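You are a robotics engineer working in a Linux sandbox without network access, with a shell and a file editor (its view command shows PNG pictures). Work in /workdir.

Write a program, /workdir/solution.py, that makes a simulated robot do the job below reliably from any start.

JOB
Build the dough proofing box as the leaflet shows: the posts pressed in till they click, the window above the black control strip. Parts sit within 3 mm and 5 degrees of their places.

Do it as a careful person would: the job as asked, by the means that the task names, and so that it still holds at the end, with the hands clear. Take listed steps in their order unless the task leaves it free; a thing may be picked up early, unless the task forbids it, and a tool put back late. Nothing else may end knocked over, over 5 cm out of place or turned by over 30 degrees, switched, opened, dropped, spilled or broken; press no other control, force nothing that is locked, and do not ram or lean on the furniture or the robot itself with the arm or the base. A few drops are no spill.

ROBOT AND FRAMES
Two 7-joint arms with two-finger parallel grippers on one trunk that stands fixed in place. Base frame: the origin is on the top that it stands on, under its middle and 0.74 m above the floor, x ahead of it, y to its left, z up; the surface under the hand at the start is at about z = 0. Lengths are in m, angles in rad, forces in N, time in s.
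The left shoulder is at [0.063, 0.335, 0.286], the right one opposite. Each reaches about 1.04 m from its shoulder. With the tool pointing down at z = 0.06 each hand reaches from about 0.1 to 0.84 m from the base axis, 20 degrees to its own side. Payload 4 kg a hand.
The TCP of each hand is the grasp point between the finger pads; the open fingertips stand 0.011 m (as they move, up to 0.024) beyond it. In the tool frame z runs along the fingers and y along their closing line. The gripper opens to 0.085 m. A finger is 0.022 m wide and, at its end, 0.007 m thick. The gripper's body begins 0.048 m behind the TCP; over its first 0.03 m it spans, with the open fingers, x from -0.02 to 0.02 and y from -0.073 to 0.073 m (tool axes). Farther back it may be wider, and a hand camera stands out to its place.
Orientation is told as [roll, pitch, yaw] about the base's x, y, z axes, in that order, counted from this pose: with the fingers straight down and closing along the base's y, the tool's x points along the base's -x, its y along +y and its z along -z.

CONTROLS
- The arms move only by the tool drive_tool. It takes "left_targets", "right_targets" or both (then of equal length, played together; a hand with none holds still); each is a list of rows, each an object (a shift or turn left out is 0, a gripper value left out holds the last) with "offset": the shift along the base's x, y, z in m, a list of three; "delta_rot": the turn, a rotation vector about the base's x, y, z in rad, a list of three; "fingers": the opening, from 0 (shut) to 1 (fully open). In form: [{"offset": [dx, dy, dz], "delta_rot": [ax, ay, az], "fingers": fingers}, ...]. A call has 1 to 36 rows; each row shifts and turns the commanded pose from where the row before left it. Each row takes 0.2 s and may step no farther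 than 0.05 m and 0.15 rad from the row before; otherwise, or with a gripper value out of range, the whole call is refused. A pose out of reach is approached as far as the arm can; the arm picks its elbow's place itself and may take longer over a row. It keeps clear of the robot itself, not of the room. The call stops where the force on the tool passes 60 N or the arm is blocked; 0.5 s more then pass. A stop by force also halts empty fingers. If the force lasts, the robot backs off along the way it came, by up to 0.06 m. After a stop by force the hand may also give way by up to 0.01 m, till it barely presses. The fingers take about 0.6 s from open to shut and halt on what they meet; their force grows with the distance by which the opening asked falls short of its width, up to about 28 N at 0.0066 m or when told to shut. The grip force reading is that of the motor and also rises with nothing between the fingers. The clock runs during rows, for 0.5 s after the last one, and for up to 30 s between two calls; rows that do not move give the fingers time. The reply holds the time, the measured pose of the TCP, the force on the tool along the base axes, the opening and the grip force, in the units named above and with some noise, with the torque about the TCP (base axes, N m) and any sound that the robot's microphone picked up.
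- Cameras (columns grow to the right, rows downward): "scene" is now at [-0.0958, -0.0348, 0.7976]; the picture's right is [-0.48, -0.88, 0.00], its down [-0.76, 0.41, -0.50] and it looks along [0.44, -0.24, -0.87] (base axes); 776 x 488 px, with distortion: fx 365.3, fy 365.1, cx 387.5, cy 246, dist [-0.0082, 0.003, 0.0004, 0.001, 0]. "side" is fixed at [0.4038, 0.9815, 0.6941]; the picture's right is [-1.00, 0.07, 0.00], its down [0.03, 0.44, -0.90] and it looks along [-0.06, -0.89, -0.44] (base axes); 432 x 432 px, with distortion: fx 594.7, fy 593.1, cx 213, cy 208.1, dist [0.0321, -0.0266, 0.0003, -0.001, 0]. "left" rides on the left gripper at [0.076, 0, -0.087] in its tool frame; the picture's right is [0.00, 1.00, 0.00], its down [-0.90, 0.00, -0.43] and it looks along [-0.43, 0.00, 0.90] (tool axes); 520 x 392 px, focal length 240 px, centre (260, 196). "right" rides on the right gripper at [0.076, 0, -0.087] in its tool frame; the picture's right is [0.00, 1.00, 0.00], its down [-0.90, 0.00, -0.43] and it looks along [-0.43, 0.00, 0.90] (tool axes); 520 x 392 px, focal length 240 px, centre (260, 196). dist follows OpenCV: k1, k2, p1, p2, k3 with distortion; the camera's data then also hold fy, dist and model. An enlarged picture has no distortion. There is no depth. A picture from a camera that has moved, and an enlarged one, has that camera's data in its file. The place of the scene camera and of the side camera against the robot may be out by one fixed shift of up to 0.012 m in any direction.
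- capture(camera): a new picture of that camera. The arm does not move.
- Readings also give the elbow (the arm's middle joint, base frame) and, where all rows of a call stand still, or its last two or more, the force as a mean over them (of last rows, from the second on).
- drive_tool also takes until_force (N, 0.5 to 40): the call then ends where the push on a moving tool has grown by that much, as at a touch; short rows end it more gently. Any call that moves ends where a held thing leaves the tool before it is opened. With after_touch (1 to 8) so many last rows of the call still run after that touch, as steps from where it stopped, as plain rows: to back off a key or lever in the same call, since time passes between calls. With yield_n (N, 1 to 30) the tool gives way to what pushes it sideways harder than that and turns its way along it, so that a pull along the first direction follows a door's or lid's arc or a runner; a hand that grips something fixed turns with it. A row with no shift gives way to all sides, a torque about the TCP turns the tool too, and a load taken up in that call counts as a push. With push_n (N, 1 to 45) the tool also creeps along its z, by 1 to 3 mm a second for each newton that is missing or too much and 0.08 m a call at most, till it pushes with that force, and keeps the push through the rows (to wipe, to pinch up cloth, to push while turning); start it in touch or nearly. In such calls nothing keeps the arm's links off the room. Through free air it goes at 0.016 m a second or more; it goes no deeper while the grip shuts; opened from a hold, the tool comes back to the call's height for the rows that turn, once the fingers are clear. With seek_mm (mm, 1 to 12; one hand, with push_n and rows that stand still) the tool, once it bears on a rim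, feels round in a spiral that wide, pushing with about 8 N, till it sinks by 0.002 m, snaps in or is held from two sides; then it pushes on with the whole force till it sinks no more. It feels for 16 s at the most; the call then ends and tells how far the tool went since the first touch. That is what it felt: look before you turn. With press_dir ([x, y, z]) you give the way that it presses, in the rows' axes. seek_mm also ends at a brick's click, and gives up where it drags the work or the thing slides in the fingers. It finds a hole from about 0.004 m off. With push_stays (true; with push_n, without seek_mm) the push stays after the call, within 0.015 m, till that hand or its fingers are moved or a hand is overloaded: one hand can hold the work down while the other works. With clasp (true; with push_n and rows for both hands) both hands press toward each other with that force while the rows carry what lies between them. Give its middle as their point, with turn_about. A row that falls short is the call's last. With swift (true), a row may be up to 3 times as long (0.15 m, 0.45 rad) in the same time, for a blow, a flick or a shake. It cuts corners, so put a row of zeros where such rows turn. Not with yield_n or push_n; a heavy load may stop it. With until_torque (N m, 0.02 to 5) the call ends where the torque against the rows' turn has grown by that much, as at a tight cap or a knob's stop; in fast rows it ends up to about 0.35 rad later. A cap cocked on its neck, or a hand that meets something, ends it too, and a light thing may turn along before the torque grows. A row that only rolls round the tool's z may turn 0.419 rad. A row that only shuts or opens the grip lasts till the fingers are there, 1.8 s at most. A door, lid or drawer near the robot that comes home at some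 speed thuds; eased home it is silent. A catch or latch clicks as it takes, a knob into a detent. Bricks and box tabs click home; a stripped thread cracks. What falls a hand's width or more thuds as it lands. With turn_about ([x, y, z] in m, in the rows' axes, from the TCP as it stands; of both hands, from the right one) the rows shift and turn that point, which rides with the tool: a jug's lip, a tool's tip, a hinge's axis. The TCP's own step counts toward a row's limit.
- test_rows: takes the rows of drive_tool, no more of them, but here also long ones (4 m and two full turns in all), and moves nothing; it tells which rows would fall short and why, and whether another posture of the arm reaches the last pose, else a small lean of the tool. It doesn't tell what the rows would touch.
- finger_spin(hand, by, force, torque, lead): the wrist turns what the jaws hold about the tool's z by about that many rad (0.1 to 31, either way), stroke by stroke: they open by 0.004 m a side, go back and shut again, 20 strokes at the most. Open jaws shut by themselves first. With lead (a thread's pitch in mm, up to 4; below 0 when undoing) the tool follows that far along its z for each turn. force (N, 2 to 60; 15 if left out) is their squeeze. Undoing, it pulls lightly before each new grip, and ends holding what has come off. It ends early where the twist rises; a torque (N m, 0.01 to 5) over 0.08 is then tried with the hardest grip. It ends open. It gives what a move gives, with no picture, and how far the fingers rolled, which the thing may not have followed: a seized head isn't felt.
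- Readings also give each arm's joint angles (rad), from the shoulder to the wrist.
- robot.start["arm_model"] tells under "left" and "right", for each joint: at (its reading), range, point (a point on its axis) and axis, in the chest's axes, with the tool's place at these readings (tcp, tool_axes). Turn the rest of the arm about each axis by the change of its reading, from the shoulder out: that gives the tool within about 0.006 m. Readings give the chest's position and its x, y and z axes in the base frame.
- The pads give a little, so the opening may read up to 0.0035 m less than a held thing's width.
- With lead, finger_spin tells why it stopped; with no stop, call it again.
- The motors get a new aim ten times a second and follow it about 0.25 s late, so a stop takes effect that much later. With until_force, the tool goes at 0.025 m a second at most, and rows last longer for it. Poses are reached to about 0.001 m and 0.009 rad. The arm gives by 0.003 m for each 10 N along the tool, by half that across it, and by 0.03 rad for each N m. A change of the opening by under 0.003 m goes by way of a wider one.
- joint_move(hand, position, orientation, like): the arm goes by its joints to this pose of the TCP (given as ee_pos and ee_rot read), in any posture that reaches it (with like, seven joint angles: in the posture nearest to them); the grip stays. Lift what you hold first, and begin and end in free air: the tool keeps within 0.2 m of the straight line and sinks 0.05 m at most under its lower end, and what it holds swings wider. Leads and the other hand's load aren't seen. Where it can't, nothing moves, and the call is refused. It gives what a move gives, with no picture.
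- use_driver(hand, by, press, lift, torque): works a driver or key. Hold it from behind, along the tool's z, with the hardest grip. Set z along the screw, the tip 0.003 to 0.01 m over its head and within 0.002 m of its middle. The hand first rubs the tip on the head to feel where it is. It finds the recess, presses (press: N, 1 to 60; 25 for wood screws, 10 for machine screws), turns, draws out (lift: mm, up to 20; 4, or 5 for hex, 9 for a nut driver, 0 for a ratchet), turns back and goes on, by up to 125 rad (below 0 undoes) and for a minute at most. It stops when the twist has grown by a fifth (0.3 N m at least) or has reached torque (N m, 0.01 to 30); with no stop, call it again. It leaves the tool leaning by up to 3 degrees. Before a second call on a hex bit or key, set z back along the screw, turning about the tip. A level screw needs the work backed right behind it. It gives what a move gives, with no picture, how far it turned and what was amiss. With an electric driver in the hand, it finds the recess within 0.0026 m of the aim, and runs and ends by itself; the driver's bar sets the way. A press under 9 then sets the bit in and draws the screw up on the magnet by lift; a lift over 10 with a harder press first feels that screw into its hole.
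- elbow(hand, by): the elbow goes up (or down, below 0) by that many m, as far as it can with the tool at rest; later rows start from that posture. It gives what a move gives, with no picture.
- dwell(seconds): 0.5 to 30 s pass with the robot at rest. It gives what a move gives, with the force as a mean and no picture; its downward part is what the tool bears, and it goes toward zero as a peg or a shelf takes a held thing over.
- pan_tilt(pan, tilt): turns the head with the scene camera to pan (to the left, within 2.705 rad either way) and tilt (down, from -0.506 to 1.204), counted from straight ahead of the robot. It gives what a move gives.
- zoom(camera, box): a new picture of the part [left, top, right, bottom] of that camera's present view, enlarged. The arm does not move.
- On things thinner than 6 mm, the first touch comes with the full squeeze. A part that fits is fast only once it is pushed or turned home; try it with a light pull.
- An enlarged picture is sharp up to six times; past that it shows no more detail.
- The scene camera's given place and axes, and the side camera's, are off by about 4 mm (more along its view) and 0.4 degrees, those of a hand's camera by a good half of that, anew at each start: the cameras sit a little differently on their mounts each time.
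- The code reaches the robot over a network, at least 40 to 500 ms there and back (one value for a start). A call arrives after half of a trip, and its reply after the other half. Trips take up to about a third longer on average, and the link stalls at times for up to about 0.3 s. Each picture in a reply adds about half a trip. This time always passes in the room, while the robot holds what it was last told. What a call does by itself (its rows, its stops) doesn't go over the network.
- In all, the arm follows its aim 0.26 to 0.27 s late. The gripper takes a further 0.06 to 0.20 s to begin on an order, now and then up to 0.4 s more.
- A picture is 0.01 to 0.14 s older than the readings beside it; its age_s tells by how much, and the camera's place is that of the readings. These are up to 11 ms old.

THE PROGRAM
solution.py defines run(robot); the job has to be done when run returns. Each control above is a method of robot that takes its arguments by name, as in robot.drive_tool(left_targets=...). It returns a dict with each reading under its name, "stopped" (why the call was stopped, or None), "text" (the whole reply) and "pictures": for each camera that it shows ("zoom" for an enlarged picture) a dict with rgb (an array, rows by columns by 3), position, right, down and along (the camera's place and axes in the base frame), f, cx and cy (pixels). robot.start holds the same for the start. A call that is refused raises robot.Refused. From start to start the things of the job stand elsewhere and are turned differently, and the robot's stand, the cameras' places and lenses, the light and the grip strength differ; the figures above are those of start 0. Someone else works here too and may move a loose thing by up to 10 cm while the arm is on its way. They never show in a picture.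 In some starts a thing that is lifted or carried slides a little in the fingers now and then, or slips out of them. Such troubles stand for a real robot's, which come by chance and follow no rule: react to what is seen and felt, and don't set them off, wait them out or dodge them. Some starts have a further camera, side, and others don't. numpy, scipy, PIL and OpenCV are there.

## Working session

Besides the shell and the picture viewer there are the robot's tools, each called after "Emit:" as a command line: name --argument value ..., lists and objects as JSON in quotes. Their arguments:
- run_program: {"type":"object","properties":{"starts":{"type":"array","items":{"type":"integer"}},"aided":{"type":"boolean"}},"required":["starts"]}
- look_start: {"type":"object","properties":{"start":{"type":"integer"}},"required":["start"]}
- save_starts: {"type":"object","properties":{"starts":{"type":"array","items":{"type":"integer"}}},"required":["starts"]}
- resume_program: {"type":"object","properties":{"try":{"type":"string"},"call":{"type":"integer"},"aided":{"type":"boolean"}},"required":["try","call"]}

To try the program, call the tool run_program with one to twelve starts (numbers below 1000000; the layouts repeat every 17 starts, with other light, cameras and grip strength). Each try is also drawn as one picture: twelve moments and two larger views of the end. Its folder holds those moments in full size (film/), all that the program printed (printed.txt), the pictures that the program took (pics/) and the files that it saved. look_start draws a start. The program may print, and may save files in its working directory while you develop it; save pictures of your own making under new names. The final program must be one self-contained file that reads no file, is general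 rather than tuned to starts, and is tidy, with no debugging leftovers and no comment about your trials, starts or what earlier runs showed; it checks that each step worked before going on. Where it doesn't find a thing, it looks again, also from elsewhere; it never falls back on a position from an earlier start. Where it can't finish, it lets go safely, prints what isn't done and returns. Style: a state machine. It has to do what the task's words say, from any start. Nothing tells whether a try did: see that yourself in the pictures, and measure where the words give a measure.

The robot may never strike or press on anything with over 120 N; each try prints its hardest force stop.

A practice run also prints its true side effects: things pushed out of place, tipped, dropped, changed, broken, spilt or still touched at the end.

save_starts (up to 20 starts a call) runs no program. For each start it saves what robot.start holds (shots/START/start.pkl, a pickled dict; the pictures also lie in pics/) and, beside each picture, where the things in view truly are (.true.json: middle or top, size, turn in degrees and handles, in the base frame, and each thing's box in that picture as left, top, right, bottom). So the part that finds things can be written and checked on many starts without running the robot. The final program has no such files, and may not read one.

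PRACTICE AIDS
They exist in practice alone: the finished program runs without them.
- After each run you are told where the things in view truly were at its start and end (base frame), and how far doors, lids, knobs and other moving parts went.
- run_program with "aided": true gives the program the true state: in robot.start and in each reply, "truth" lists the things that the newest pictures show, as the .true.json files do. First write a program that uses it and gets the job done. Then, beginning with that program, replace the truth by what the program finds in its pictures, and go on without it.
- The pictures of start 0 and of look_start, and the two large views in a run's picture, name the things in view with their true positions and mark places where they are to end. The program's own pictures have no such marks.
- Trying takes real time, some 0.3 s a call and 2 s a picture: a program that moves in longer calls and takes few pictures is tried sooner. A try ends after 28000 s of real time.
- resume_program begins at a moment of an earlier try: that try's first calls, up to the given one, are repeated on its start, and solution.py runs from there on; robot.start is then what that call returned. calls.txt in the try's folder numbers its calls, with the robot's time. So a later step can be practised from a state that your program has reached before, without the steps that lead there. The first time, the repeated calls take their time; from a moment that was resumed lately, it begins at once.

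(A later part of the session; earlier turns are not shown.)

```bash
cd /workdir && sed -n 320,340p src/3_things.py && sed -n 1,40p src/4_arm.py && cat src/1_geometry.py
```

```text
def parts_in_order():
    """The parts in the order of the leaflet's steps, each with the seats that suit it in the base's frame."""
    def loose(name, kind, height):
        return Part(name, kind, [frame(z=height)], name, np.eye(4))

    def panel(name, kind, slot, *seats):
        return Part(name, kind, [frame(x, y, BASE_TOP, yaw) for x, y, yaw in seats],
                    "panel stand", frame(0, PANEL_SLOTS[slot], SLOT_FLOOR))

    sockets = list(frame(*grid(both(SOCKET_X), both(SOCKET_Y), SOCKET_FLOOR).T))
    sides = [(x, 0, np.pi / 2) for x in both(SOCKET_X)]
    return [loose("pan", PAN, BASE_TOP), loose("rack", RACK, BASE_TOP),
            *[Part(f"post {number}", POST, sockets, "post stand", frame(x, 0, SLOT_FLOOR))
              for number, x in enumerate(POST_SLOTS[::-1], 1)],
            panel("back panel", LONG, 3, (0, SOCKET_Y, 0)),
            panel("side panel 1", SHORT, 2, *sides), panel("side panel 2", SHORT, 1, *sides),
            panel("window", LONG, 0, (0, -SOCKET_Y, 0)),
            loose("lid", LID, LID_SEAT)]


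# ---------------------------------------------------------------- the robot's shape

TOOL_TO_HAND = np.diag([1.0, -1.0, -1.0])
FULL_OPENING = 0.085
CAMERA = np.array([0.0757, 0, 0.087])
MAST = [Box(frame(0.02, 0, 0.05), np.array([0.07, 0.045, 0.06])),
        Box(frame(-0.06, 0, 0.45, 0, -0.15), np.array([0.05, 0.035, 0.4]))]


def hand_boxes(pose, opening):
    """The gripper's fingers, links and palm, and its camera last."""
    boxes = []
    for side in both(1):
        pad = side * (opening / 2 + 0.005)
        boxes.append(Box(pose @ frame(0, pad, 0.002), np.array([0.012, 0.006, 0.026])))
        boxes.append(Box(pose @ frame(0, pad + side * 0.008, 0.03), np.array([0.021, 0.012, 0.022])))
        boxes.append(Box(pose @ frame(0, side * (opening / 4 + 0.036), 0.055), np.array([0.021, 0.022, 0.028])))
    boxes.append(Box(pose @ frame(0, 0, 0.1), np.array([0.033, 0.045, 0.042])))
    boxes.append(Box(pose @ frame(0.07, 0, 0.12), np.array([0.04, 0.045, 0.05])))
    return boxes


class Chain:
    """An arm's kinematics, for many sets of joint angles at once."""

    def __init__(self, model, chest):
        self.rest = np.array(model["at"])
        self.range = np.array(model["range"])
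        self.axes = unit(np.array(model["axis"]) @ chest[:3, :3].T)
        self.points = apply(chest, model["point"])
        self.hand = np.eye(4)
        self.hand[:3, :3] = Rotation.from_matrix(np.array(model["tool_axes"]).T).as_matrix() @ TOOL_TO_HAND
        self.hand[:3, 3] = model["tcp"]
        self.hand = chest @ self.hand
        self.cross = np.cross(np.eye(3), self.axes[:, None])

    def forward(self, angles):
        """The hand's poses, and a point and the axis of each joint."""
        pose = np.tile(np.eye(4), (len(angles), 1, 1))
"""Builds the dough proofing box in the leaflet's order.

Pan, rack, four posts, back panel, two side panels, window, lid. A state machine
(class Builder) takes each part through find, grip, carry, align, seat, release
and check. Poses are 4x4 matrices. A part's frame has its origin under its middle
and x along its long side; a hand's frame has x toward its camera and z up its wrist.
"""
import contextlib
import itertools
from collections import namedtuple
from dataclasses import dataclass

import cv2
import numpy as np
from scipy.optimize import least_squares
from scipy.spatial.transform import Rotation

# ---------------------------------------------------------------- geometry


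def wrap(angle, period=2 * np.pi):
    return (angle + period / 2) % period - period / 2


def unit(vectors):
    return vectors / np.maximum(np.linalg.norm(vectors, axis=-1, keepdims=True), 1e-12)


def frame(x=0.0, y=0.0, z=0.0, yaw=0.0, pitch=0.0, roll=0.0):
    """The pose, or array of poses, with this place and heading, then tilted by the rotation vector (roll, pitch, 0)."""
    x, y, z, yaw, pitch, roll = np.broadcast_arrays(x, y, z, yaw, pitch, roll)
    half = np.hypot(pitch, roll) / 2
    a, b, w = roll * np.sinc(half / np.pi) / 2, pitch * np.sinc(half / np.pi) / 2, np.cos(half)
    first, second = np.array([1 - 2 * b * b, 2 * a * b, 2 * w * b]), np.array([2 * a * b, 1 - 2 * a * a, -2 * w * a])
    cos, sin, zero = np.cos(yaw), np.sin(yaw), np.zeros(x.shape)
    rows = [[*(cos * first - sin * second), x], [*(sin * first + cos * second), y],
            [-2 * w * b, 2 * w * a, 2 * w * w - 1, z], [zero, zero, zero, zero + 1]]
    return np.moveaxis(np.array(rows, float), (0, 1), (-2, -1))


def station(pose):
    """The inverse of frame: x, y, z, yaw, pitch and roll of a pose or of an array of poses."""
    scale = 1 / np.maximum(np.sinc(tilt(pose) / np.pi), 1e-9)
    yaw = np.arctan2(pose[..., 1, 0] - pose[..., 0, 1], pose[..., 0, 0] + pose[..., 1, 1])
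    return np.stack([*np.moveaxis(pose[..., :3, 3], -1, 0), yaw, -pose[..., 2, 0] * scale, pose[..., 2, 1] * scale], -1)


def posed(stations):
    return frame(*np.moveaxis(stations, -1, 0))


def tilt(pose):
    """The angle between a pose's z axis and the vertical."""
    return np.arccos(np.clip(pose[..., 2, 2], -1, 1))


def rigid(shift, turn=(0, 0, 0)):
    """The pose with this shift and rotation vector."""
    pose = np.eye(4)
    pose[:3, :3] = cv2.Rodrigues(np.array(turn, float))[0]
    pose[:3, 3] = shift
    return pose


def inverse(pose):
    return np.linalg.inv(pose)


def apply(pose, points):
    """The points as moved by a pose; by an array of poses, one set of points for each."""
    shift = pose[:3, 3] if pose.ndim == 2 else pose[..., None, :3, 3]
    return np.asarray(points) @ pose[..., :3, :3].swapaxes(-1, -2) + shift


def raised(pose, height):
    return frame(z=height) @ pose


def gap(pose, other):
    """The distance between two poses and the angle between them."""
    turn = Rotation.from_matrix(pose[:3, :3] @ other[:3, :3].T).magnitude()
    return np.linalg.norm(pose[:3, 3] - other[:3, 3]), turn


def grid(*axes):
    """Every combination of the values given for each column."""
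    columns = np.meshgrid(*[np.atleast_1d(axis) for axis in axes], indexing="ij")
    return np.stack(columns, -1).reshape(-1, len(axes)).astype(float)


def spread(half, count):
    return np.linspace(-half, half, count)


def both(value):
    return [-value, value]


Box = namedtuple("Box", "pose half rounding", defaults=[0.0])


def block(pose, size, pad=0.0):
    """The box of this size that stands on the pose's origin."""
    return Box(pose @ frame(z=size[2] / 2), np.array(size) / 2 + pad)


def padded(box, pad):
    return Box(box.pose, box.half + pad, box.rounding + pad)


def shell(box, spacing):
    """Points over the faces of a box."""
    points = grid(*[spread(half, 2 + int(2 * half / spacing)) for half in box.half])
    points = points[(np.abs(points) > box.half - 1e-9).any(1)]
    core = np.clip(points, box.rounding - box.half, box.half - box.rounding)
    return apply(box.pose, core + box.rounding * unit(points - core))


def rod(start, end, radius):
    """The rounded box around the line from start to end."""
    z = unit(end - start)
    x = unit(np.cross(z, np.eye(3)[np.argmin(np.abs(z))]))
    pose = np.eye(4)
    pose[:3] = np.column_stack([x, np.cross(z, x), z, (start + end) / 2])
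    return Box(pose, np.array([radius, radius, np.linalg.norm(end - start) / 2 + radius]), radius)


def wire_frame(box):
    """A box's twelve edges, each as a pair of points."""
    corners = apply(box.pose, grid(both(1), both(1), both(1)) * box.half)
    return corners[[(corner, corner + bit) for corner in range(8) for bit in (1, 2, 4) if not corner & bit]]


def lengths(lines):
    return np.linalg.norm(lines[..., 1, :] - lines[..., 0, :], axis=-1)


def beads(boxes, spacing):
    """Balls of no radius over the faces of the boxes."""
    return np.pad(np.concatenate([shell(box, spacing) for box in boxes] or [np.zeros((0, 3))]), ((0, 0), (0, 1)))


def distance(box, points):
    """How far the points are outside a box; negative inside it."""
    excess = np.abs(apply(inverse(box.pose), points)) - box.half + box.rounding
    return np.linalg.norm(np.maximum(excess, 0), axis=-1) + np.minimum(excess.max(-1), 0) - box.rounding


def room_left(boxes, balls, poses):
    """How near the balls (x, y, z, radius) come to the boxes when they ride on each of the poses."""
    centres = apply(poses, balls[:, :3])
    return np.min([(distance(box, centres) - balls[:, 3]).min(-1) for box in boxes], 0)


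def ball_gap(balls, others, poses):
    """How near the other balls, riding on each of the poses, come to the first ones."""
    apart = np.linalg.norm(apply(poses, others[:, :3])[..., None, :] - balls[:, :3], axis=-1)
    return (apart - others[:, 3:] - balls[:, 3]).min((-2, -1))


def first_hit(start, rays, boxes):
    """After how many of its lengths each ray from the start enters one of the boxes."""
    nearest = np.full(rays.shape[:-1], np.inf)
    for box in boxes:
        origin = apply(inverse(box.pose), start)
        inward = 1 / (rays @ box.pose[:3, :3] + 1e-12)
        middle, half = -origin * inward, box.half * np.abs(inward)
        enter, leave = (middle - half).max(-1), (middle + half).min(-1)
        nearest = np.where((enter < leave) & (leave > 0), np.minimum(nearest, enter), nearest)
    return nearest


def distinct(items, merit, places, apart, most):
    """The best items, leaving out those whose place is near that of a better one."""
    left, kept = np.argsort(-merit), []
    while len(left) and len(kept) < most:
        kept.append(left[0])
        left = left[np.linalg.norm(places[left] - places[left[0]], axis=1) > apart]
    return items[kept]
```

```bash
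cd /workdir && cat src/debug.py build.sh tmp/ed.py tmp/lib.py tmp/v.py tmp/st.py tmp/sm.sh tmp/lg.sh
```

```text
# ================= development hooks (not part of the final program)
import pickle, time, copy, traceback, builtins
np.set_printoptions(precision=4, suppress=True, linewidth=200)
D = type("D", (), dict(n=0, fits=[], state="", b=None, truth=[], t0=time.time(), cpu=0))
NAMES = {"base": "proofer base", "pan": "water pan", "rack": "slatted rack", "lid": "proofer lid", "post stand": "post stand", "panel stand": "panel stand",
         "post": "corner post", "back panel": "long back panel", "side panel": "short side panel", "window": "clear window panel"}
_log = []
def print(*a):
    with open("log.txt", "a") as f: builtins.print(*a, file=f)
    if str(a[0]).startswith(("Trouble", "Not done", "The proof")): builtins.print(*a)
_run = run
def run(robot):
    try:
        if "RESUME" in globals(): resume(robot)
        elif "main" in globals(): main(robot)
        else: _run(robot)
    except Exception:
        print(traceback.format_exc()); builtins.print(traceback.format_exc()[-300:])
import io, base64, zlib
class Pk(pickle.Pickler):
    def persistent_id(self, o):
        if o is D.b.link.robot: return "robot"
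        if isinstance(o, (Kind, type)):
            for k, v in globals().items():
                if v is o and k not in ("Rotation",): return k
        if isinstance(o, np.ndarray) and o.ndim == 3 and o.size > 50000: return "zeros %d %d" % o.shape[:2]
def dump(b, state):
    f = io.BytesIO(); Pk(f).dump((b.__dict__, state, D.n, b.link.robot.start.get("arm_model") or D.model, D.truth)); open("s%03d_%s.pk" % (D.n, state), "wb").write(zlib.compress(f.getvalue()))
def undump(data, robot):
    u = pickle.Unpickler(io.BytesIO(zlib.decompress(data)))
    u.persistent_load = lambda k: robot if k == "robot" else np.zeros((*map(int, k.split()[1:]), 3), np.uint8) if k.startswith("zeros") else globals()[k]
    d, state, D.n, D.model, D.truth = u.load()
    rb = type("R", (), dict(start={**d["link"].readings, "arm_model": D.model, "pictures": {}}))
    b = D.b = Builder(rb); b.__dict__.update(d); return b, state
def resume(robot):
    b, state = undump(base64.b64decode(RESUME), robot)
    if "main" in globals(): main(robot, b)
    else: b.run(getattr(b, state))
def fmt(p):
    s = station(p); return "(%.4f %.4f %.4f y%.1f p%.1f" % (*s[:3], np.degrees(s[3]), np.degrees(s[4])) + (" r%.0f)" % np.degrees(s[5]) if abs(s[5]) > 0.03 else ")")
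def versus(name, pose, h):
    L = [t for t in D.truth if t["name"] == NAMES[name.rstrip(" 1234")]]
    if not L: return ""
    c = apply(pose, (0, 0, h / 2)); t = min(L, key=lambda t: np.linalg.norm(c - t["centre"]))
    e = (np.array(t["centre"]) - c) @ pose[:3, :3] * 1e3
    return " TRUE-EST(%.1f %.1f %.1f y%.1f tilt%d)" % (*e, wrap(t["yaw"] - np.degrees(station(pose)[3]), 90), t["tilt"])
def hook(cls, name):
    def deco(f):
        old = getattr(cls, name)
        def new(self, *a, **k): return f(old, self, *a, **k)
        new.__name__ = name; setattr(cls, name, new)
    return deco
@hook(Link, "call")
def _(old, self, control, **a):
    r = old(self, control, **a); D.n += 1
    if "truth" in r and r.get("pictures"): D.truth = r["truth"]
    if control == "drive_tool":
        h = "left" if "left_targets" in a else "right"
        extra = [(k, v) for k, v in r.items() if k not in self.robot.start and "allow" not in k and "so far" not in k and not k.startswith("stopped")]
        if r["stopped"] or extra or "until_force" in a or "push_n" in a or "fingers" in a[h + "_targets"][0] and len(a[h + "_targets"]) == 1:
            print("      #%d" % D.n, h[0], fmt(D.b.arms[h].pose), "F", r[h + "_wrist_force"], "T", r[h + "_torque"], "op", r[h + "_opening"], str(r["stopped"] or "")[:70], extra or "")
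    return r
@hook(Eyes, "view")
def _(old, self, camera, shot, close=False):
    v = old(self, camera, shot, close); b = D.b
    part = b.todo[0].name if b.todo else "end"
    d = dict(shot={**shot, "rgb": cv2.imencode(".png", np.asarray(shot["rgb"]))[1]}, camera=camera, close=close, mount=self.mounts[camera].copy(), truth=D.truth,
             readings={k: x for k, x in self.link.readings.items() if k not in ("pictures", "text", "truth")}, model=self.link.robot.start.get("arm_model") or D.model,
             where=copy.deepcopy(b.world.where), leaflets=list(b.world.leaflets), parts=[(p.holder, p.offset.copy()) for p in b.world.parts], part=part, state=D.state,
             plan=None)
    pickle.dump(d, open("v%03d_%s_%s_%s.pkl" % (D.n, part.replace(" ", ""), D.state, camera), "wb"))
    return v
_fit, _search = fit, search
def fit(*a, **k):
    D.fit = _fit(*a, **k); D.fits.append(D.fit); return D.fit
def search(*a, **k):
    D.search = _search(*a, **k); return D.search
def height(w, thing):
    return {"base": BASE_SIZE, **STANDS}[thing][2] if thing in ("base", *STANDS) else w.on(thing)[0].kind.size[2]
@hook(World, "find")
def _(old, self, thing, view, reach=None):
    r = old(self, thing, view, reach)
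    print("    #%d find" % D.n, thing, reach, "%.2f" % D.search[1], (fmt(self.where[thing]) + versus(thing, self.where[thing], height(self, thing))) if r else "NO"); return r
@hook(World, "measure")
def _(old, self, thing, view, **k):
    r = old(self, thing, view, **k)
    print("    #%d measure" % D.n, thing, "%.2f/%d" % (D.fit.support, D.fit.count), np.round(D.fit.values * 1e3, 1), versus(thing, D.fit.pose, height(self, thing))); return r
@hook(World, "find_room")
def _(old, self, view):
    r = old(self, view); print("    room", r, fmt(self.where["table"]), [fmt(p) for p in self.leaflets]); return r
@hook(Builder, "measure_hold")
def _(old, self, *a):
    D.fits = []; r = old(self, *a); p = self.part
    if not D.fits: self.eyes.look(self.arm.side, self.world.part_boxes([p], 0.015))
    nominal = self.arm.pose @ inverse(p.grip); h = self.world.pose(p)
    print("    #%d hold" % D.n, "%.2f" % max([f.support for f in D.fits] + [0]), "nominal", versus(p.name, nominal, p.kind.size[2]), "fit", versus(p.name, h, p.kind.size[2]), "p%.1f" % np.degrees(station(inverse(nominal) @ h)[4]))
    if D.state == "align" and EXTRA: self.eyes.look("scene", self.world.part_boxes([p], 0.03))
    return r
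@hook(Builder, "calibrate_on")
def _(old, self, arm, thing):
    r = old(self, arm, thing); print("    mount", arm.side, thing, r, "%.2f/%d" % (D.fit.support, D.fit.count), np.round(self.eyes.mounts[arm.side] * 1e3, 2), versus(thing, self.world.where[thing], height(self.world, thing))); return r
@hook(World, "spot")
def _(old, self, part, views):
    r = old(self, part, views); print("    #%d spot" % D.n, np.round(self.merits[:4], 2), *[fmt(p @ part.kind.centre) + versus(part.name, p, part.kind.size[2]) for p in r]); return r
@hook(World, "confirm")
def _(old, self, part, views, pose):
    r = old(self, part, views, pose); p = D.fit.pose
    print("    #%d confirm" % D.n, r, "%.2f/%d" % (D.fit.support, D.fit.count), fmt(p @ part.kind.centre), "tilt %.0f" % np.degrees(tilt(p)), versus(part.name, p, part.kind.size[2]),
          ["%.2f" % groove_contrast(views, q) for q in (p, p @ POST.upended)] if part.kind is POST else ""); return r
EXTRA = False
_names = list(Builder.__dict__)
for _name in [n for n in _names[_names.index("survey"):] if not n.startswith("_") and n != "next_part"]:
    @hook(Builder, _name)
    def _(old, self, name=_name):
        D.state, D.b = name, self
        print("#%d t=%.0f real=%.0f %s %s" % (D.n, self.link.readings["clock"], time.time() - D.t0, name.upper(), self.todo[0].name if self.todo else ""))
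        if name in ("choose", "lost", "recover", "experiment", "locate", "carry", "hand_over"): dump(self, name)
        for f in globals().get("BEFORE", []): f(self, name)
        r = old(self)
        if name in ("choose", "carry") and self.todo and self.plan.arm and (name == "choose" or r.__name__ == "hand_over"):
            print("    plan", type(self.plan).__name__, self.plan.arm.side, "cost %.2f" % self.plan.cost, *[k + fmt(v) for k, v in self.plan._asdict().items() if np.shape(v) == (4, 4) and k != "flip"] if type(self.plan) is not Raising else ("backstop", fmt(self.plan.backstop), "hinge", fmt(self.plan.hinge.pose), self.plan.hinge[1:]), getattr(self.plan, "shift", ""))
        if name == "carry" and r.__name__ == "align": print("    seat", fmt(self.place), "hand", fmt(self.arm.pose))
        if name in ("seat", "press") and self.part.holder in self.arms: print("    over seat %.1f" % (1e3 * self.height_over_seat()), self.link.clicked)
        if name == "retry": print("    nudge", self.nudge * 1e3, "twist", D.__dict__.get("twist"), "aim error", inverse(self.world.where["base"] @ self.place)[:2] @ self.world.pose(self.part)[:, 3] * 1e3)
        if name == "check":
            p = self.part; print("    placed", p.name, versus(p.name, self.world.pose(p), p.kind.size[2]), "fit %.2f/%d" % (D.fit.support, D.fit.count), np.round(D.fit.values * 1e3, 1))
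        return r
#!/bin/bash
# build.sh [clean | extra.py [state.pk]]
cd /workdir; cat src/[1-9]_*.py > solution.py
if [ "$1" != clean ]; then cat src/debug.py >> solution.py
  for a in "$@"; do case $a in *.py) cat $a >> solution.py;; *.pk) echo "RESUME = '$(base64 -w0 $a)'" >> solution.py;; esac; done
fi
python3 -c "import solution" && wc -l solution.py
def ed(f,*pairs):
    p='/workdir/src/'+f; s=open(p).read()
    for a,b in zip(pairs[::2],pairs[1::2]):
        assert s.count(a)==1,(f,s.count(a),a)
        s=s.replace(a,b)
    open(p,'w').write(s)
def fn(f,name,new,cls=None):
    """replace a whole def (or add after, if new starts with +)"""
    import re
    p='/workdir/src/'+f; L=open(p).read().split('\n'); k=0
    if cls: k=[i for i,l in enumerate(L) if l.startswith('class '+cls)][0]
    i=[i for i,l in enumerate(L) if i>=k and re.match(r'\s*def '+name+r'\(',l)][0]
    ind=len(L[i])-len(L[i].lstrip()); j=i+1
    while j<len(L) and (not L[j].strip() or len(L[j])-len(L[j].lstrip())>ind): j+=1
    while not L[j-1].strip(): j-=1
    if new.startswith('+'): L[j:j]=['']*(1 if ind else 2)+new[1:].strip('\n').split('\n')
    elif not new: del L[i:j+(1 if ind else 2)]
    else: L[i:j]=new.strip('\n').split('\n')
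    open(p,'w').write('\n'.join(L))
import sys,pickle,time,glob,copy,os
exec(''.join(open(f).read() for f in sorted(glob.glob('/workdir/src/[1-9]_*.py'))))
np.set_printoptions(precision=3,suppress=True,linewidth=200)
NAMES = {"base": "proofer base", "pan": "water pan", "rack": "slatted rack", "lid": "proofer lid", "post stand": "post stand", "panel stand": "panel stand",
         "post": "corner post", "back panel": "long back panel", "side panel": "short side panel", "window": "clear window panel"}
def fmt(p):
    s = station(p); return "(%.4f %.4f %.4f y%.1f p%.1f)" % (*s[:3], np.degrees(s[3]), np.degrees(s[4]))
def versus(T,name, pose, h):
    L = [t for t in T if t["name"] == NAMES[name.rstrip(" 1234")]]
    if not L: return ""
    c = apply(pose, (0, 0, h / 2)); t = min(L, key=lambda t: np.linalg.norm(c - t["centre"]))
    e = (np.array(t["centre"]) - c) @ pose[:3, :3] * 1e3
    return " T-E(%.1f %.1f %.1f y%.1f tilt%d)" % (*e, wrap(t["yaw"] - np.degrees(station(pose)[3]), 90), t["tilt"])
class S: pass
def load(f):
    if not os.path.exists(f): f=sorted(glob.glob('/workdir/runs/'+f.replace(':','*/v')+'*.pkl'))[0]
    d=pickle.load(open(f,'rb')); s=S(); s.d=d; s.f=f
    d['shot']['rgb']=cv2.imdecode(d['shot']['rgb'],1)
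    rb=S(); rb.start={**d['readings'],'arm_model':d['model'],'pictures':{}}
    s.b=b=Builder(rb); w=s.w=b.world; w.where=d['where']; w.leaflets=d['leaflets']
    for p,(h,o) in zip(w.parts,d['parts']): p.holder,p.offset=h,o
    b.eyes.mounts[d['camera']]=d['mount']; s.v=b.eyes.view(d['camera'],d['shot'],d.get('close',False)); s.T=d['truth']
    s.part=([p for p in w.parts if p.name==d['part']] or [None])[0]
    if s.part: b.todo=w.parts[w.parts.index(s.part):]
    return s
def canvas(s,k=2,mask=True):
    img=np.clip(s.v.rgb[:,:,::-1],0,255).astype('u1'); s.k=k
    img=cv2.resize(img,None,fx=k,fy=k,interpolation=cv2.INTER_CUBIC)
    if mask:
        c,_=cv2.findContours(cv2.resize(s.v.hidden,None,fx=k,fy=k,interpolation=cv2.INTER_NEAREST),cv2.RETR_LIST,cv2.CHAIN_APPROX_SIMPLE); cv2.drawContours(img,c,-1,(255,0,255),1)
    cv2.putText(img,'/'.join(s.f.split('/')[-2:])[:-4],(3,14),0,0.5,(0,0,255),1); s.img=img; return img
def dots(s,pix,col,r=1):
    for p in pix:
        if np.isfinite(p).all() and np.abs(p).max()<9999: cv2.circle(s.img,tuple(np.round((p*s.k-0.5)*16).astype(int)),int(r*16),col,-1,cv2.LINE_AA,4)
def edges(s,model,pose,reach=0.003,screens=()):
    E=Edges(*map(np.concatenate,zip(*model(apply(inverse(pose),s.v.eye)))))
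    dots(s,s.v.project(apply(pose,E.point)),(0,255,0),0.8)
    if reach: dots(s,trace(s.v,model,pose,reach,screens)[1],(0,0,255),0.8)
def wire(s,b,col=(255,128,0)):
    P=s.v.project(apply(b.pose,grid(both(1),both(1),both(1))*b.half))*s.k
    for i in range(8):
        for k in(1,2,4):
            if not i&k: cv2.line(s.img,tuple(np.clip(P[i],-9999,9999).astype(int)),tuple(np.clip(P[i|k],-9999,9999).astype(int)),col,1)
def tile(ims,cols,out='/workdir/tmp/a.png'):
    H=max(i.shape[0] for i in ims); W=max(i.shape[1] for i in ims); M=np.zeros(((len(ims)+cols-1)//cols*H,cols*W,3),np.uint8)
    for k,i in enumerate(ims): r,c=divmod(k,cols); M[r*H:r*H+i.shape[0],c*W:c*W+i.shape[1]]=i
    cv2.imwrite(out,M)
def tpose(s,name):
    L=[t for t in s.T if t['name']==NAMES[name]]
    return L and frame(*L[0]['centre'][:2],0,np.radians(L[0]['yaw']))
"""v.py scale cols run:call ... : views with the models drawn"""
exec(open('/workdir/tmp/lib.py').read())
ims=[]
for f in sys.argv[3:]:
    s=load(f); canvas(s,float(sys.argv[1]),False); p=s.part
    if p and (p.holder in s.w.where or p.holder in s.b.arms): edges(s,p.kind.edges,s.w.pose(p),0)
    ims.append(s.img)
tile(ims,int(sys.argv[2]))
"""load a dumped state offline"""
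import sys,glob,os
os.chdir('/tmp')
exec(''.join(open(f).read() for f in sorted(glob.glob('/workdir/src/[1-9]_*.py'))+['/workdir/src/debug.py']))
print=builtins.print
def state(f):
    f=sorted(glob.glob('/workdir/runs/'+f.replace(':','*/s')+'*.pk'))[0]
    b,s=undump(open(f,'rb').read(),None); return b
#!/bin/bash
# sm.sh run-prefix: the notable lines of each try
for d in /workdir/runs/$1*; do echo "== $(basename $d)"; grep -h "Trouble\|Not done\|Traceback\|Error\|RETRY\|LOST\|LOCATE\|spot\|confirm\|plan [RDM]\|mount.*False\|RECOVER\|SEARCH\|LET_LIE\|INJECT${2:+\|$2}" $d/log.txt | sed -e 's/TRUE-EST/TE/g; s/ real=[0-9]*//; s/ t=[0-9]*//; s/ p-\?0.0)/)/g; s/  */ /g; s/\(\.[0-9]\{3\}\)[0-9]/\1/g' | cut -c1-175; done
#!/bin/bash
# usage: lg.sh run from to [extra grep -v]
sed -e 's/TRUE-EST/TE/g; s/stopped in row [0-9]* (\(left\|right\) hand): //; s/the force on the tool changed by as\( m[uch]*\)\?/TOUCH/; s/\[(.left_mean force.*//; s/ 0.0000//g; s/ real=[0-9]*//; s/ p-\?0.0)/)/g; s/ tilt0//g; s/  */ /g' /workdir/runs/$1/log.txt | awk -v a=$2 -v b=$3 '{ if (match($0,/#[0-9]+/)) n=substr($0,RSTART+1,RLENGTH-1)+0; if (n>=a && n<=b) print }' | grep -v "CHOOSE\|RELEASE\|CHECK\|GRIP\|SEAT${4:+\|$4}" | cut -c1-170
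```

```bash
cd /workdir && cat src/2_vision.py
```

```text
# ---------------------------------------------------------------- pictures

# Colour weights. On log colours they give contrasts that shade and exposure leave alone.
COOL = (-1, 0, 1)
WARM = (1, 0, -1)
GREEN = (-1, 1, 0)
YELLOW = (0, 1, -1)
LIGHT = (0, 1, 0)
BLUE = (0, 0, 1)

# One feature of a thing: its inner points exceed its outer points by `contrast` in `tint`.
# Where several points are stacked in one's place, the lowest value among them counts.
Cue = namedtuple("Cue", "tint contrast inner outer")
# Points on a thing's edges, with the direction along each edge, its outward side, the radius
# of its rounding and the tint in which the inside exceeds the outside (zero: any change).
Edges = namedtuple("Edges", "point along outward radius tint")


class View:
    """A picture, its camera, and a mask of the places in it that are hidden."""

    def __init__(self, shot, mount):
        self.rgb = np.asarray(shot["rgb"], np.float32)
        self.focal = float(shot["f"])
        self.centre = np.array([shot["cx"], shot["cy"]], float)
        if shot.get("dist") is not None:
            ideal = np.array([[self.focal, 0, shot["cx"]], [0, self.focal, shot["cy"]], [0, 0, 1]])
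            lens = ideal.copy()
            lens[1, 1] = shot["fy"]
            self.rgb = cv2.undistort(self.rgb, lens, np.array(shot["dist"], float), None, ideal)
        axes = np.array([shot["right"], shot["down"], shot["along"]], float).T
        self.nominal = rigid(shot["position"], Rotation.from_matrix(axes).as_rotvec())
        self.hidden = np.zeros(self.rgb.shape[:2], np.uint8)
        self.calibrated = bool(mount.any())
        self.remount(mount)

    def remount(self, mount):
        """Corrects the camera's pose by a shift and a turn in its own axes."""
        pose = self.nominal @ rigid(mount[:3], mount[3:])
        self.eye, self.to_camera = pose[:3, 3], inverse(pose)

    def project(self, points):
        local = apply(self.to_camera, points)
        return local[..., :2] / np.maximum(local[..., 2:], 1e-3) * self.focal + self.centre

    def rays(self, pixels):
        """The directions from the eye through the pixels, each one metre deep."""
        local = np.concatenate([(pixels - self.centre) / self.focal, np.ones((*pixels.shape[:-1], 1))], -1)
        return local @ self.to_camera[:3, :3]

    def scale(self, points):
        """Pixels per metre at the points."""
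        return self.focal / np.maximum(apply(self.to_camera, points)[..., 2], 1e-3)

    def hide(self, boxes):
        for box in boxes:
            points = np.maximum(shell(box, 0.02), (-np.inf, -np.inf, 0))
            points = points[apply(self.to_camera, points)[:, 2] > 0.005]
            if len(points) > 2:
                pixels = np.clip(self.project(points), -30000, 30000).astype(np.int32)
                cv2.fillConvexPoly(self.hidden, cv2.convexHull(pixels), 1)
        return self

    def without(self, boxes):
        """A copy in which the boxes are hidden too."""
        other = View.__new__(View)
        other.__dict__.update(self.__dict__, hidden=self.hidden.copy())
        return other.hide(boxes)

    def layer(self, tint, blur):
        """The log-colour picture in one tint, not a number where hidden."""
        image = np.log(self.rgb + 8) @ np.array(tint, np.float32)
        image = cv2.GaussianBlur(image, (0, 0), max(blur, 0.5))
        image[self.hidden > 0] = np.nan
        return image


def sample(image, pixels):
    """The image at the pixels, not a number outside it."""
    flat = (pixels.reshape(-1, 2) - 0.5).astype(np.float32)
    rows = np.concatenate([flat, np.zeros((-len(flat) % 1024, 2), np.float32)]).reshape(-1, 1024, 2)
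    values = cv2.remap(image, np.clip(rows, -9, 9999), None, cv2.INTER_LINEAR, borderValue=(np.nan,) * 3)
    return values.reshape(-1, *image.shape[2:])[:len(flat)].reshape(pixels.shape[:-1] + image.shape[2:])


def match(view, cues, layers, places, unseen, stride=1):
    """How well the cues fit, from below 0 to 1, at each place (x, y, z, yaw)."""
    turn, shift = view.to_camera[:3, :3].astype(np.float32), view.to_camera[:3, 3].astype(np.float32)
    places = places.astype(np.float32)
    origin = (places[:, :3] @ turn.T + shift)[:, None]
    cos, sin = np.cos(places[:, 3:]), np.sin(places[:, 3:])
    axes = np.stack([cos * turn[:, 0] + sin * turn[:, 1], cos * turn[:, 1] - sin * turn[:, 0],
                     np.broadcast_to(turn[:, 2], (len(places), 3))], 1)

    def look_up(image, points):
        points = points[::stride].astype(np.float32)
        local = origin + points.reshape(-1, 3) @ axes
        pixels = local[..., :2] * (view.focal / np.maximum(local[..., 2:], 1e-3)) + view.centre.astype(np.float32)
        return sample(image, pixels).reshape(len(places), len(points), -1).min(-1)

    scores = []
    for cue in cues:
        image = layers[cue.tint]
        step = (look_up(image, cue.inner) - look_up(image, cue.outer)) / cue.contrast
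        scores.append(np.where(np.isnan(step), unseen, np.clip(step, -0.5, 1)).mean(1))
    return (np.mean(scores, 0) + np.min(scores, 0)) / 2


def search(view, model, places, step, turn, unseen=0.3, rounds=2):
    """The best pose and its score, among the places (x, y, z, yaw) and close around the best of them.

    model(margin) gives the cues with their points that far from the thing's edges.
    step and turn tell how far the places lie apart.
    """
    scale = np.median(view.scale(places[::1 + len(places) // 500, :3]))
    for remaining in range(rounds, -1, -1):
        cues = model(max(step, 1.5 / scale))
        layers = {tint: view.layer(tint, 0.35 * step * scale) for tint in {cue.tint for cue in cues}}
        if len(places) > 5000:
            rough = np.concatenate([match(view, cues, layers, part, unseen, stride=5)
                                    for part in np.array_split(places, 1 + len(places) // 20000)])
            places = places[np.argsort(-rough)[:4000]]
        scores = match(view, cues, layers, places, unseen)
        if not remaining:
            break
        step, turn = step / 2, turn / 2
        nearby = grid(spread(2 * step, 5), spread(2 * step, 5), 0, spread(2 * turn, 5))
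        places = (places[np.argsort(-scores)[:16], None] + nearby).reshape(-1, 4)
    return frame(*places[np.argmax(scores)]), float(scores.max())


def stacked(points, shifts):
    return points[:, None] + np.array(shifts, float)


def outline(half_x, half_y, heights, margin, count=7):
    """Pairs of points just inside and just outside a block that spans these heights."""
    def ring(offset):
        return stacked(np.concatenate([grid(spread(0.8 * half_x, count), both(half_y + offset), 0),
                                       grid(both(half_x + offset), spread(0.75 * half_y, count - 2), 0)]),
                       grid(0, 0, heights))
    return ring(-margin), ring(margin)


def edge(start, end, outward, tint=(0, 0, 0), radius=0.0, spacing=0.005):
    start, end = np.array(start, float), np.array(end, float)
    count = max(2, int(np.linalg.norm(end - start) / spacing))
    points = start + np.outer((np.arange(count) + 0.5) / count, end - start)
    return Edges(points, *[np.tile(np.array(value, float), (count, 1))
                           for value in (unit(end - start), outward, [radius], tint)])


def silhouette(low, high, eye, tint, trim=0.002, radius=0.0, spacing=0.005, keep=lambda outward: True):
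    """The edges that outline the box from low to high, as the eye sees it."""
    bounds = np.array([low, high], float)
    facing = np.array([eye < bounds[0], eye > bounds[1]])
    edges = []
    for axis, first, second in itertools.product(range(3), (0, 1), (0, 1)):
        across = [(axis + 1) % 3, (axis + 2) % 3]
        outward = np.zeros(3)
        outward[across] = 2 * first - 1, 2 * second - 1
        if facing[first, across[0]] != facing[second, across[1]] and keep(outward):
            ends = bounds + np.outer([trim, -trim], np.eye(3)[axis])
            ends[:, across] = bounds[[first, second], across] - radius * outward[across]
            if ends[1, axis] > ends[0, axis]:
                edges.append(edge(*ends, outward, tint, radius, spacing))
    return edges


def moved(model, offset):
    """The edge model of a part that lies at this offset."""
    turn = offset[:3, :3].T
    return lambda eye: [line._replace(point=apply(offset, line.point), along=line.along @ turn, outward=line.outward @ turn)
                        for line in model(apply(inverse(offset), eye))]


def joined(*models):
    return lambda eye: [line for model in models for line in model(eye)]


def trace(view, model, pose, reach, screens):
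    """Finds a thing's edges within reach of where its pose puts them.

    Gives the edge points in the thing's frame, the pixels found for them, the edges' normals
    in the picture, and how many points were in view.
    """
    eye = apply(inverse(pose), view.eye)
    edges = Edges(*map(np.concatenate, zip(*model(eye))))
    side = unit(np.cross(edges.along, edges.point - eye))
    side *= np.sign((side * edges.outward).sum(1, keepdims=True))
    local = edges.point + edges.radius * side
    points = apply(pose, local)
    pixels = view.project(points)
    along = unit(view.project(apply(pose, local + 1e-4 * edges.along)) - pixels)
    normal = along[:, ::-1] * [1, -1]
    normal *= np.sign((normal * (view.project(apply(pose, local + 1e-4 * side)) - pixels)).sum(1, keepdims=True))

    span = np.clip(reach * view.scale(points), 2, 40)[:, None]
    offsets = np.arange(-np.ceil(span.max()) - 2, np.ceil(span.max()) + 2.1, 0.5)
    probes = (pixels[:, None, None] + offsets[:, None] * normal[:, None, None]
              + spread(2.5, 5)[:, None, None] * along[:, None, None])
    profile = sample(np.where(view.hidden[..., None] > 0, np.float32(np.nan), view.rgb), probes).mean(1)
    change, offsets = profile[:, :-4] - profile[:, 4:], offsets[2:-2]
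    level = (profile[:, :-4] + profile[:, 4:]).mean(-1) / 2 + 40
    strength = np.where(edges.tint.any(1, keepdims=True), (change * edges.tint[:, None]).sum(-1),
                        np.linalg.norm(change, axis=-1) / 1.7)
    visible = ~np.isnan(strength[:, np.abs(offsets) <= 2]).any(1) & (first_hit(view.eye, points - view.eye, screens) > 1)
    strength, level = np.nan_to_num(strength), np.nan_to_num(level, nan=1)
    peaks = (strength >= np.roll(strength, 1, 1)) & (strength >= np.roll(strength, -1, 1)) & (np.abs(offsets) <= span)
    merit = np.where(peaks, np.minimum(strength / level, 0.4), 0) * (1 - 0.6 * (offsets / span) ** 2)
    best = merit.argmax(1)
    rows = np.arange(len(best))
    weight = np.maximum(strength - 0.5 * strength[rows, best, None], 0) * (np.abs(offsets - offsets[best, None]) <= 2)
    found = pixels + normal * ((weight @ offsets) / np.maximum(weight.sum(1), 1e-6))[:, None]
    good = visible & (merit[rows, best] > 0.035)
    return local[good], found[good], normal[good], int(visible.sum())


Fit = namedtuple("Fit", "pose values support count seen")
POINTS_ALIKE = 6    # neighbouring edge points share their errors, so about this many count as one


def fit(views, model, pose_of, prior, reaches, screens=()):
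    """Adjusts the values that pose_of(values, view) turns into a pose till the model's edges lie on the pictures'.

    prior tells how far each value is expected to be from zero. Of the edge points that
    were seen, count were met; support is their share.
    """
    prior = np.array(prior, float)
    values = np.zeros(len(prior))
    for reach in reaches:
        traces = [trace(view, model, pose_of(values, view), reach, screens) for view in views]
        scales = [view.scale(apply(pose_of(values, view), local)) for view, (local, *_) in zip(views, traces)]

        def misses(trial):
            return np.concatenate([((view.project(apply(pose_of(trial, view), local)) - found) * normal).sum(1) / scale
                                   for view, (local, found, normal, _), scale in zip(views, traces, scales)])

        def cost(trial):
            error = misses(trial) / (reach / 4)
            return np.concatenate([np.sign(error) * np.sqrt(np.log1p(error ** 2) / POINTS_ALIKE), trial / prior])

        values = least_squares(cost, values, x_scale=prior, max_nfev=20).x
    count, seen = int((np.abs(misses(values)) < reaches[-1] / 2).sum()), sum(visible for *_, visible in traces)
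    return Fit(pose_of(values, views[0]), values, count / max(1, seen), count, seen)


# What a thing in any pose is found by: its straight edges, and points inside its outline
# that exceed the table by `contrast` in `tint`.
Shape = namedtuple("Shape", "wires inside tint contrast")
SLANTS = 12
UNSEEN = 0.3    # what a point that can't be seen counts for


def slant(lines):
    along = lines[..., 1, :] - lines[..., 0, :]
    return np.arctan2(along[..., 1], along[..., 0]) * SLANTS / np.pi


def dotted(lines, count):
    """Evenly spaced points on each line."""
    shares = (np.arange(count)[:, None] + 0.5) / count
    return lines[..., :1, :] * (1 - shares) + lines[..., 1:, :] * shares


class Sketch:
    """The straight strokes in a view that aren't edges of the known boxes, and its colour."""

    def __init__(self, view, known, shape):
        self.view, self.size = view, np.array(view.hidden.shape[::-1])
        detector = cv2.createLineSegmentDetector(cv2.LSD_REFINE_STD, 0.8, 0.6, 1.0)
        strokes = [np.zeros((0, 2, 2))]
        for tint, gain in ((LIGHT, 70), (COOL, 120), (GREEN, 120)):
            image = np.log(view.rgb + 8) @ np.array(tint, np.float32)
            lines = detector.detect(np.uint8(np.clip(128 + gain * (image - (image.max() + image.min()) / 2), 0, 255)))[0]
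            strokes += [] if lines is None else [lines.reshape(-1, 2, 2) + 0.5]
        strokes = np.concatenate(strokes)
        wires = np.concatenate([wire_frame(box) for box in known])
        wires = wires[(apply(view.to_camera, wires)[..., 2] > 0.03).all(1)]
        apart = self.distances(view.project(wires))[(self.bins(strokes), *self.cells(dotted(strokes, 5)))]
        strokes = strokes[(apart.mean(1) > 2.5) & (sample(np.float32(view.hidden), strokes.mean(1)) == 0)]
        self.strokes = strokes[lengths(strokes) > 18]
        self.apart = self.distances(strokes[lengths(strokes) > 7])
        pixels = grid(np.arange(self.size[1]), np.arange(self.size[0]))[:, ::-1] + 0.5
        self.depth = np.where(view.hidden, 0, first_hit(view.eye, view.rays(pixels), known).reshape(view.hidden.shape))
        colour = view.layer(shape.tint, 1)
        self.colour = np.clip(3 * (colour - np.nanpercentile(colour, 20)) / shape.contrast - 2, 0, 1)

    def distances(self, lines):
        """For each slant, how far each pixel is from a line of that slant."""
        canvas = np.ones((SLANTS, *self.view.hidden.shape), np.uint8)
        for line, angle in zip(np.int32(lines), slant(lines)):
            for index in (np.floor(angle), np.ceil(angle)):
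                cv2.line(canvas[int(index) % SLANTS], *line, 0)
        return np.minimum([cv2.distanceTransform(layer, cv2.DIST_L2, 3) for layer in canvas], 999)

    @staticmethod
    def bins(lines):
        return np.int32(np.round(slant(lines)))[..., None] % SLANTS

    def cells(self, pixels):
        return np.moveaxis(np.int32(np.clip(pixels, 0, self.size - 1)), -1, 0)[::-1]

    def read(self, points, value):
        """The mean over the points of value(rows, columns, pixels per metre)."""
        pixels, scale = self.view.project(points), self.view.scale(points)
        rows, columns = self.cells(pixels)
        seen = ((pixels > 0) & (pixels < self.size)).all(-1) & (self.view.focal / scale < self.depth[rows, columns] + 0.006)
        return np.where(seen, value(rows, columns, scale), UNSEEN).mean(-1)

    def on_strokes(self, wires, slack, count):
        """From 0 to 1, how well strokes follow that many points on each wire, within the slack."""
        bins = self.bins(self.view.project(wires))
        return self.read(dotted(wires, count), lambda rows, columns, scale:
                         np.maximum(1 - (self.apart[bins, rows, columns] / (1.5 + slack * scale)) ** 2, 0))

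    def in_colour(self, points):
        return self.read(points, lambda rows, columns, _: self.colour[rows, columns])


def space_lines(sketches, most=60):
    """The edges over the table that the sketches agree on best."""
    lines = []
    for first, second in itertools.combinations(sketches, 2):
        rays, others = first.view.rays(first.strokes), second.view.rays(second.strokes)
        normals = unit(np.cross(others[:, 0], others[:, 1]))
        slope = np.einsum("sek,tk->ste", rays, normals)
        depth = (normals @ (second.view.eye - first.view.eye))[:, None] / np.where(np.abs(slope) < 0.05, np.inf, slope)
        ends = first.view.eye + rays[:, None] * depth[..., None]
        stroke, other = np.nonzero(((ends[..., 2] > -0.005) & (ends[..., 2] < 0.24) & (depth > 0.05)).all(-1))
        ends, target = ends[stroke, other], second.strokes[other]
        along = target[:, 1] - target[:, 0]
        share = np.einsum("sek,sk->se", second.view.project(ends) - target[:, :1], along) / lengths(target)[:, None] ** 2
        lines.append(ends[np.ptp(np.clip(share, 0, 1), axis=1) > 0.4 * np.maximum(np.ptp(share, axis=1), 1)])
    lines = np.concatenate(lines)
    lines = lines[(lengths(lines) > 0.03) & (lengths(lines) < 0.24)]
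    merit = np.mean([sketch.on_strokes(lines, 0, 8) for sketch in sketches], 0) + np.minimum(lengths(lines), 0.1)
    return distinct(lines, merit, lines.mean(1), 0.008, most)


def hunches(sketches, shape):
    """The poses that lay one of a shape's wires on an edge in space."""
    lines = space_lines(sketches)
    spins = frame(yaw=np.arange(-np.pi, np.pi, np.pi / 36))
    poses = [np.zeros((0, 4, 4))]
    for wire in shape.wires[(shape.wires.sum(1)[:, :2] >= 0).all(1)]:
        for line in np.concatenate([lines, lines[:, ::-1]]):
            spare = lengths(wire) - lengths(line)
            if spare > -0.01:
                slides = frame(z=spread(max(spare, 0) / 2, 1 + int(np.clip(spare / 0.008, 0, 2))))
                poses.append((rod(*line, 0).pose @ slides[:, None] @ spins @ inverse(rod(*wire, 0).pose)).reshape(-1, 4, 4))
    return np.concatenate(poses)


def likeness(sketches, shape, poses, slack):
    """From 0 to 1, how well the sketches show the shape in each pose."""
    wires = apply(poses, shape.wires.reshape(-1, 3)).reshape(len(poses), *shape.wires.shape)
    weight = np.sqrt(lengths(shape.wires))
    outline = np.mean([sketch.on_strokes(wires, slack, 4) for sketch in sketches], 0) @ weight / weight.sum()
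    return outline * (1 + np.mean([sketch.in_colour(apply(poses, shape.inside)) for sketch in sketches], 0)) / 2
```

```bash
cd /workdir && bash tmp/lg.sh 028_start35 350 420 | head -60; python3 tmp/v.py 1 3 028_start35:361 028_start35:363 028_start35:366 028_start35:368 028_start35:376 028_start35:380
```

```text
 #350 r (0.3704 -0.0068 0.2184 y126.7 p-0.2) F [0.6, 0.7, -1.7] T [0.0, -0.03, 0.02] op 0.0039 
 #351 r (0.3704 -0.0069 0.1875 y126.8 p-0.2) F [0.3, 0.3, -2.5] T [0.06, -0.03, 0.03] op 0.0039 
 #352 r (0.3698 -0.0066 0.1569 y126.5 p-0.4) F [1.1, 0.4, -0.6] T [-0.04, -0.04, 0.11] op 0.0039 
 #353 r (0.3705 -0.0063 0.1479 y126.5 p-0.3) F [0.1, 0.7, 0.4] T [-0.01, 0.01, 0.1] op 0.0039 TOUCH 
 over seat 7.3 False
#353 t=658 PRESS window
 #354 r (0.3703 -0.0058 0.1478 y126.4 p-0.3) F [0.4, -0.2, 0.1] T [0.02, 0.0, -0.02] op 0.0039 TOUCH 
 #355 r (0.3705 -0.0054 0.1471 y126.4 p-0.2) F [-3.8, -5.4, 22.3] T [-0.14, 0.16, 0.07] op 0.0039 
 #356 r (0.3704 -0.0050 0.1298 y126.6 p-0.3) F [-4.5, -3.9, 22.7] T [-0.16, 0.21, 0.07] op 0.0039 
 over seat -10.8 False
 #357 r (0.3703 -0.0053 0.1297 y126.5 p-0.3) F [0.3, 1.1, 0.2] T [-0.02, 0.02, 0.0] op 0.0321 
 #359 measure base 0.86/194 [ 0.2 -0.8 0.8 -0.7] TE(0.1 0.2 -0.3 y0.4)
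 #359 find base 0.025 0.81 (0.3128 -0.0507 y128.1) TE(2.1 -3.2 0.5 y-1.1)
 #359 measure base 0.55/123 [ 0.2 -0.8 0.6 5.3] TE(1.9 -2.5 -0.1 y-1.4)
 placed window TE(-0.5 -0.2 -0.3 y0.4) fit 0.63/71 [ 0. 1.1 -0. -8.5]
 plan Fetch right cost 2.13 grip(0.0000 0.0424 y150.0 p17.2) 
#359 t=671 APPROACH lid
 #361 measure lid 0.36/41 [-1.4 0. 0. -1.5] TE(0.2 6.0 -0.0 y0.2)
 #361 find lid 0.025 0.86 (0.2706 -0.3202 y-173.1) TE(0.7 0.7 0.0 y0.1)
 #361 measure lid 1.00/112 [ 0.4 1.1 0.3 -0.5] TE(0.3 -0.4 -0.3 y0.2)
 #363 measure lid 0.01/1 [4.6 0. 0.1 5.5] TE(63.0 53.6 -0.1 y-1.2)
 #363 find lid 0.025 0.30 NO
 #363 find lid 0.15 0.72 (0.2104 -0.3814 y-173.8) TE(0.6 1.6 0.0 y-0.2)
 #363 measure lid 1.00/100 [ 1.9 1.5 0.3 -10. ] TE(-1.3 0.1 -0.3 y0.3)
 plan Fetch right cost 3.14 grip(0.0000 0.0436 y150.0 p25.8) 
#363 t=680 APPROACH lid
 #366 measure lid 1.00/79 [-1.7 0.4 0.4 0.4] TE(0.3 -0.3 -0.4 y0.3)
 #366 find lid 0.025 0.78 (0.2087 -0.3831 y-174.3) TE(-1.3 0.1 0.0 y0.3)
 #366 measure lid 1.00/79 [-1.7 0.4 0.4 0.4] TE(0.3 -0.3 -0.4 y0.3)
 #368 measure lid 1.00/77 [ 0.8 -0.3 0.7 -0.8] TE(-0.4 -0.0 -0.7 y0.4)
 #368 find lid 0.025 0.76 (0.2079 -0.3833 y-174.3) TE(-2.2 -0.1 0.0 y0.3)
 #368 measure lid 1.00/77 [-1.7 -0.1 0.7 -0.8] TE(-0.4 -0.0 -0.7 y0.4)
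 #370 r (0.2094 -0.3816 0.0438 y-24.6 p25.7) F [-1.0, 0.1, 0.3] T [0.01, -0.01, -0.03] op 0.0639 
 #374 r (0.2099 -0.3832 0.0432 y-24.3 p26.0) F [-0.5, 0.2, 0.6] T [-0.18, 0.04, 0.02] op 0.0297 
#374 t=696 LIFT lid
 #376 hold 0.43 nominal TE(-0.3 0.3 0.8 y0.3 tilt7) fit TE(-0.5 0.4 0.4 y0.3 tilt7) p0.2
#376 t=698 CARRY lid
Trouble: the right arm has no clear way
#376 t=698 RECOVER lid
 #380 measure base 0.89/197 [-0.7 0.8 0.8 3.3] TE(0.8 -0.6 -0.3 y0.2)
 #380 find base 0.025 0.89 (0.3132 -0.0480 y123.7) TE(0.4 -1.2 0.5 y3.3)
 #380 measure base 0.83/141 [-0.4 -0.7 0.8 53.9] TE(0.8 -0.6 -0.3 y0.2)
#380 t=714 CARRY lid
 #383 r (0.3713 -0.1335 0.2741 y-75.9 p16.8 r2) F [0.1, -2.1, 3.0] T [-0.24, 0.09, 0.05] op 0.0286 the force on the tool passed its limit 
Trouble: the right arm didn't arrive (the force on the tool passed its limit at 64 N (the readings are from after the stop); the commanded pose is now the measured one)
#383 t=727 RECOVER lid
 #387 measure base 0.88/197 [0.4 0.3 0.7 0.4] TE(0.4 -0.8 -0.2 y0.2)
 #387 find base 0.025 0.89 (0.3150 -0.0490 y123.9) TE(2.2 -0.3 0.5 y3.1)
 #387 measure base 0.87/151 [ 1.6 0.5 0.6 50.7] TE(0.5 -0.8 -0.1 y0.2)
#387 t=739 CARRY lid
Trouble: the right arm didn't arrive (None)
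#390 t=754 RECOVER lid
Trouble: the right arm didn't arrive (None)
#391 t=761 RECOVER lid
 #395 measure base 0.16/36 [ 1.4 1.4 0. -1. ] TE(37.7 -12.3 0.5 y-11.7)
 #395 find base 0.025 0.92 (0.2986 -0.0109 y115.3) TE(0.6 -0.7 0.5 y-0.3)
 #395 measure base 0.85/194 [-0.1 0.3 0.2 -6.1] TE(0.7 -1.1 0.3 y0.0)
#395 t=772 CARRY lid
 seat (0.0000 0.1410 y0.0) hand (0.2987 -0.0157 0.2315 y-94.5 p24.8 r-2)
#398 t=785 ALIGN lid
```

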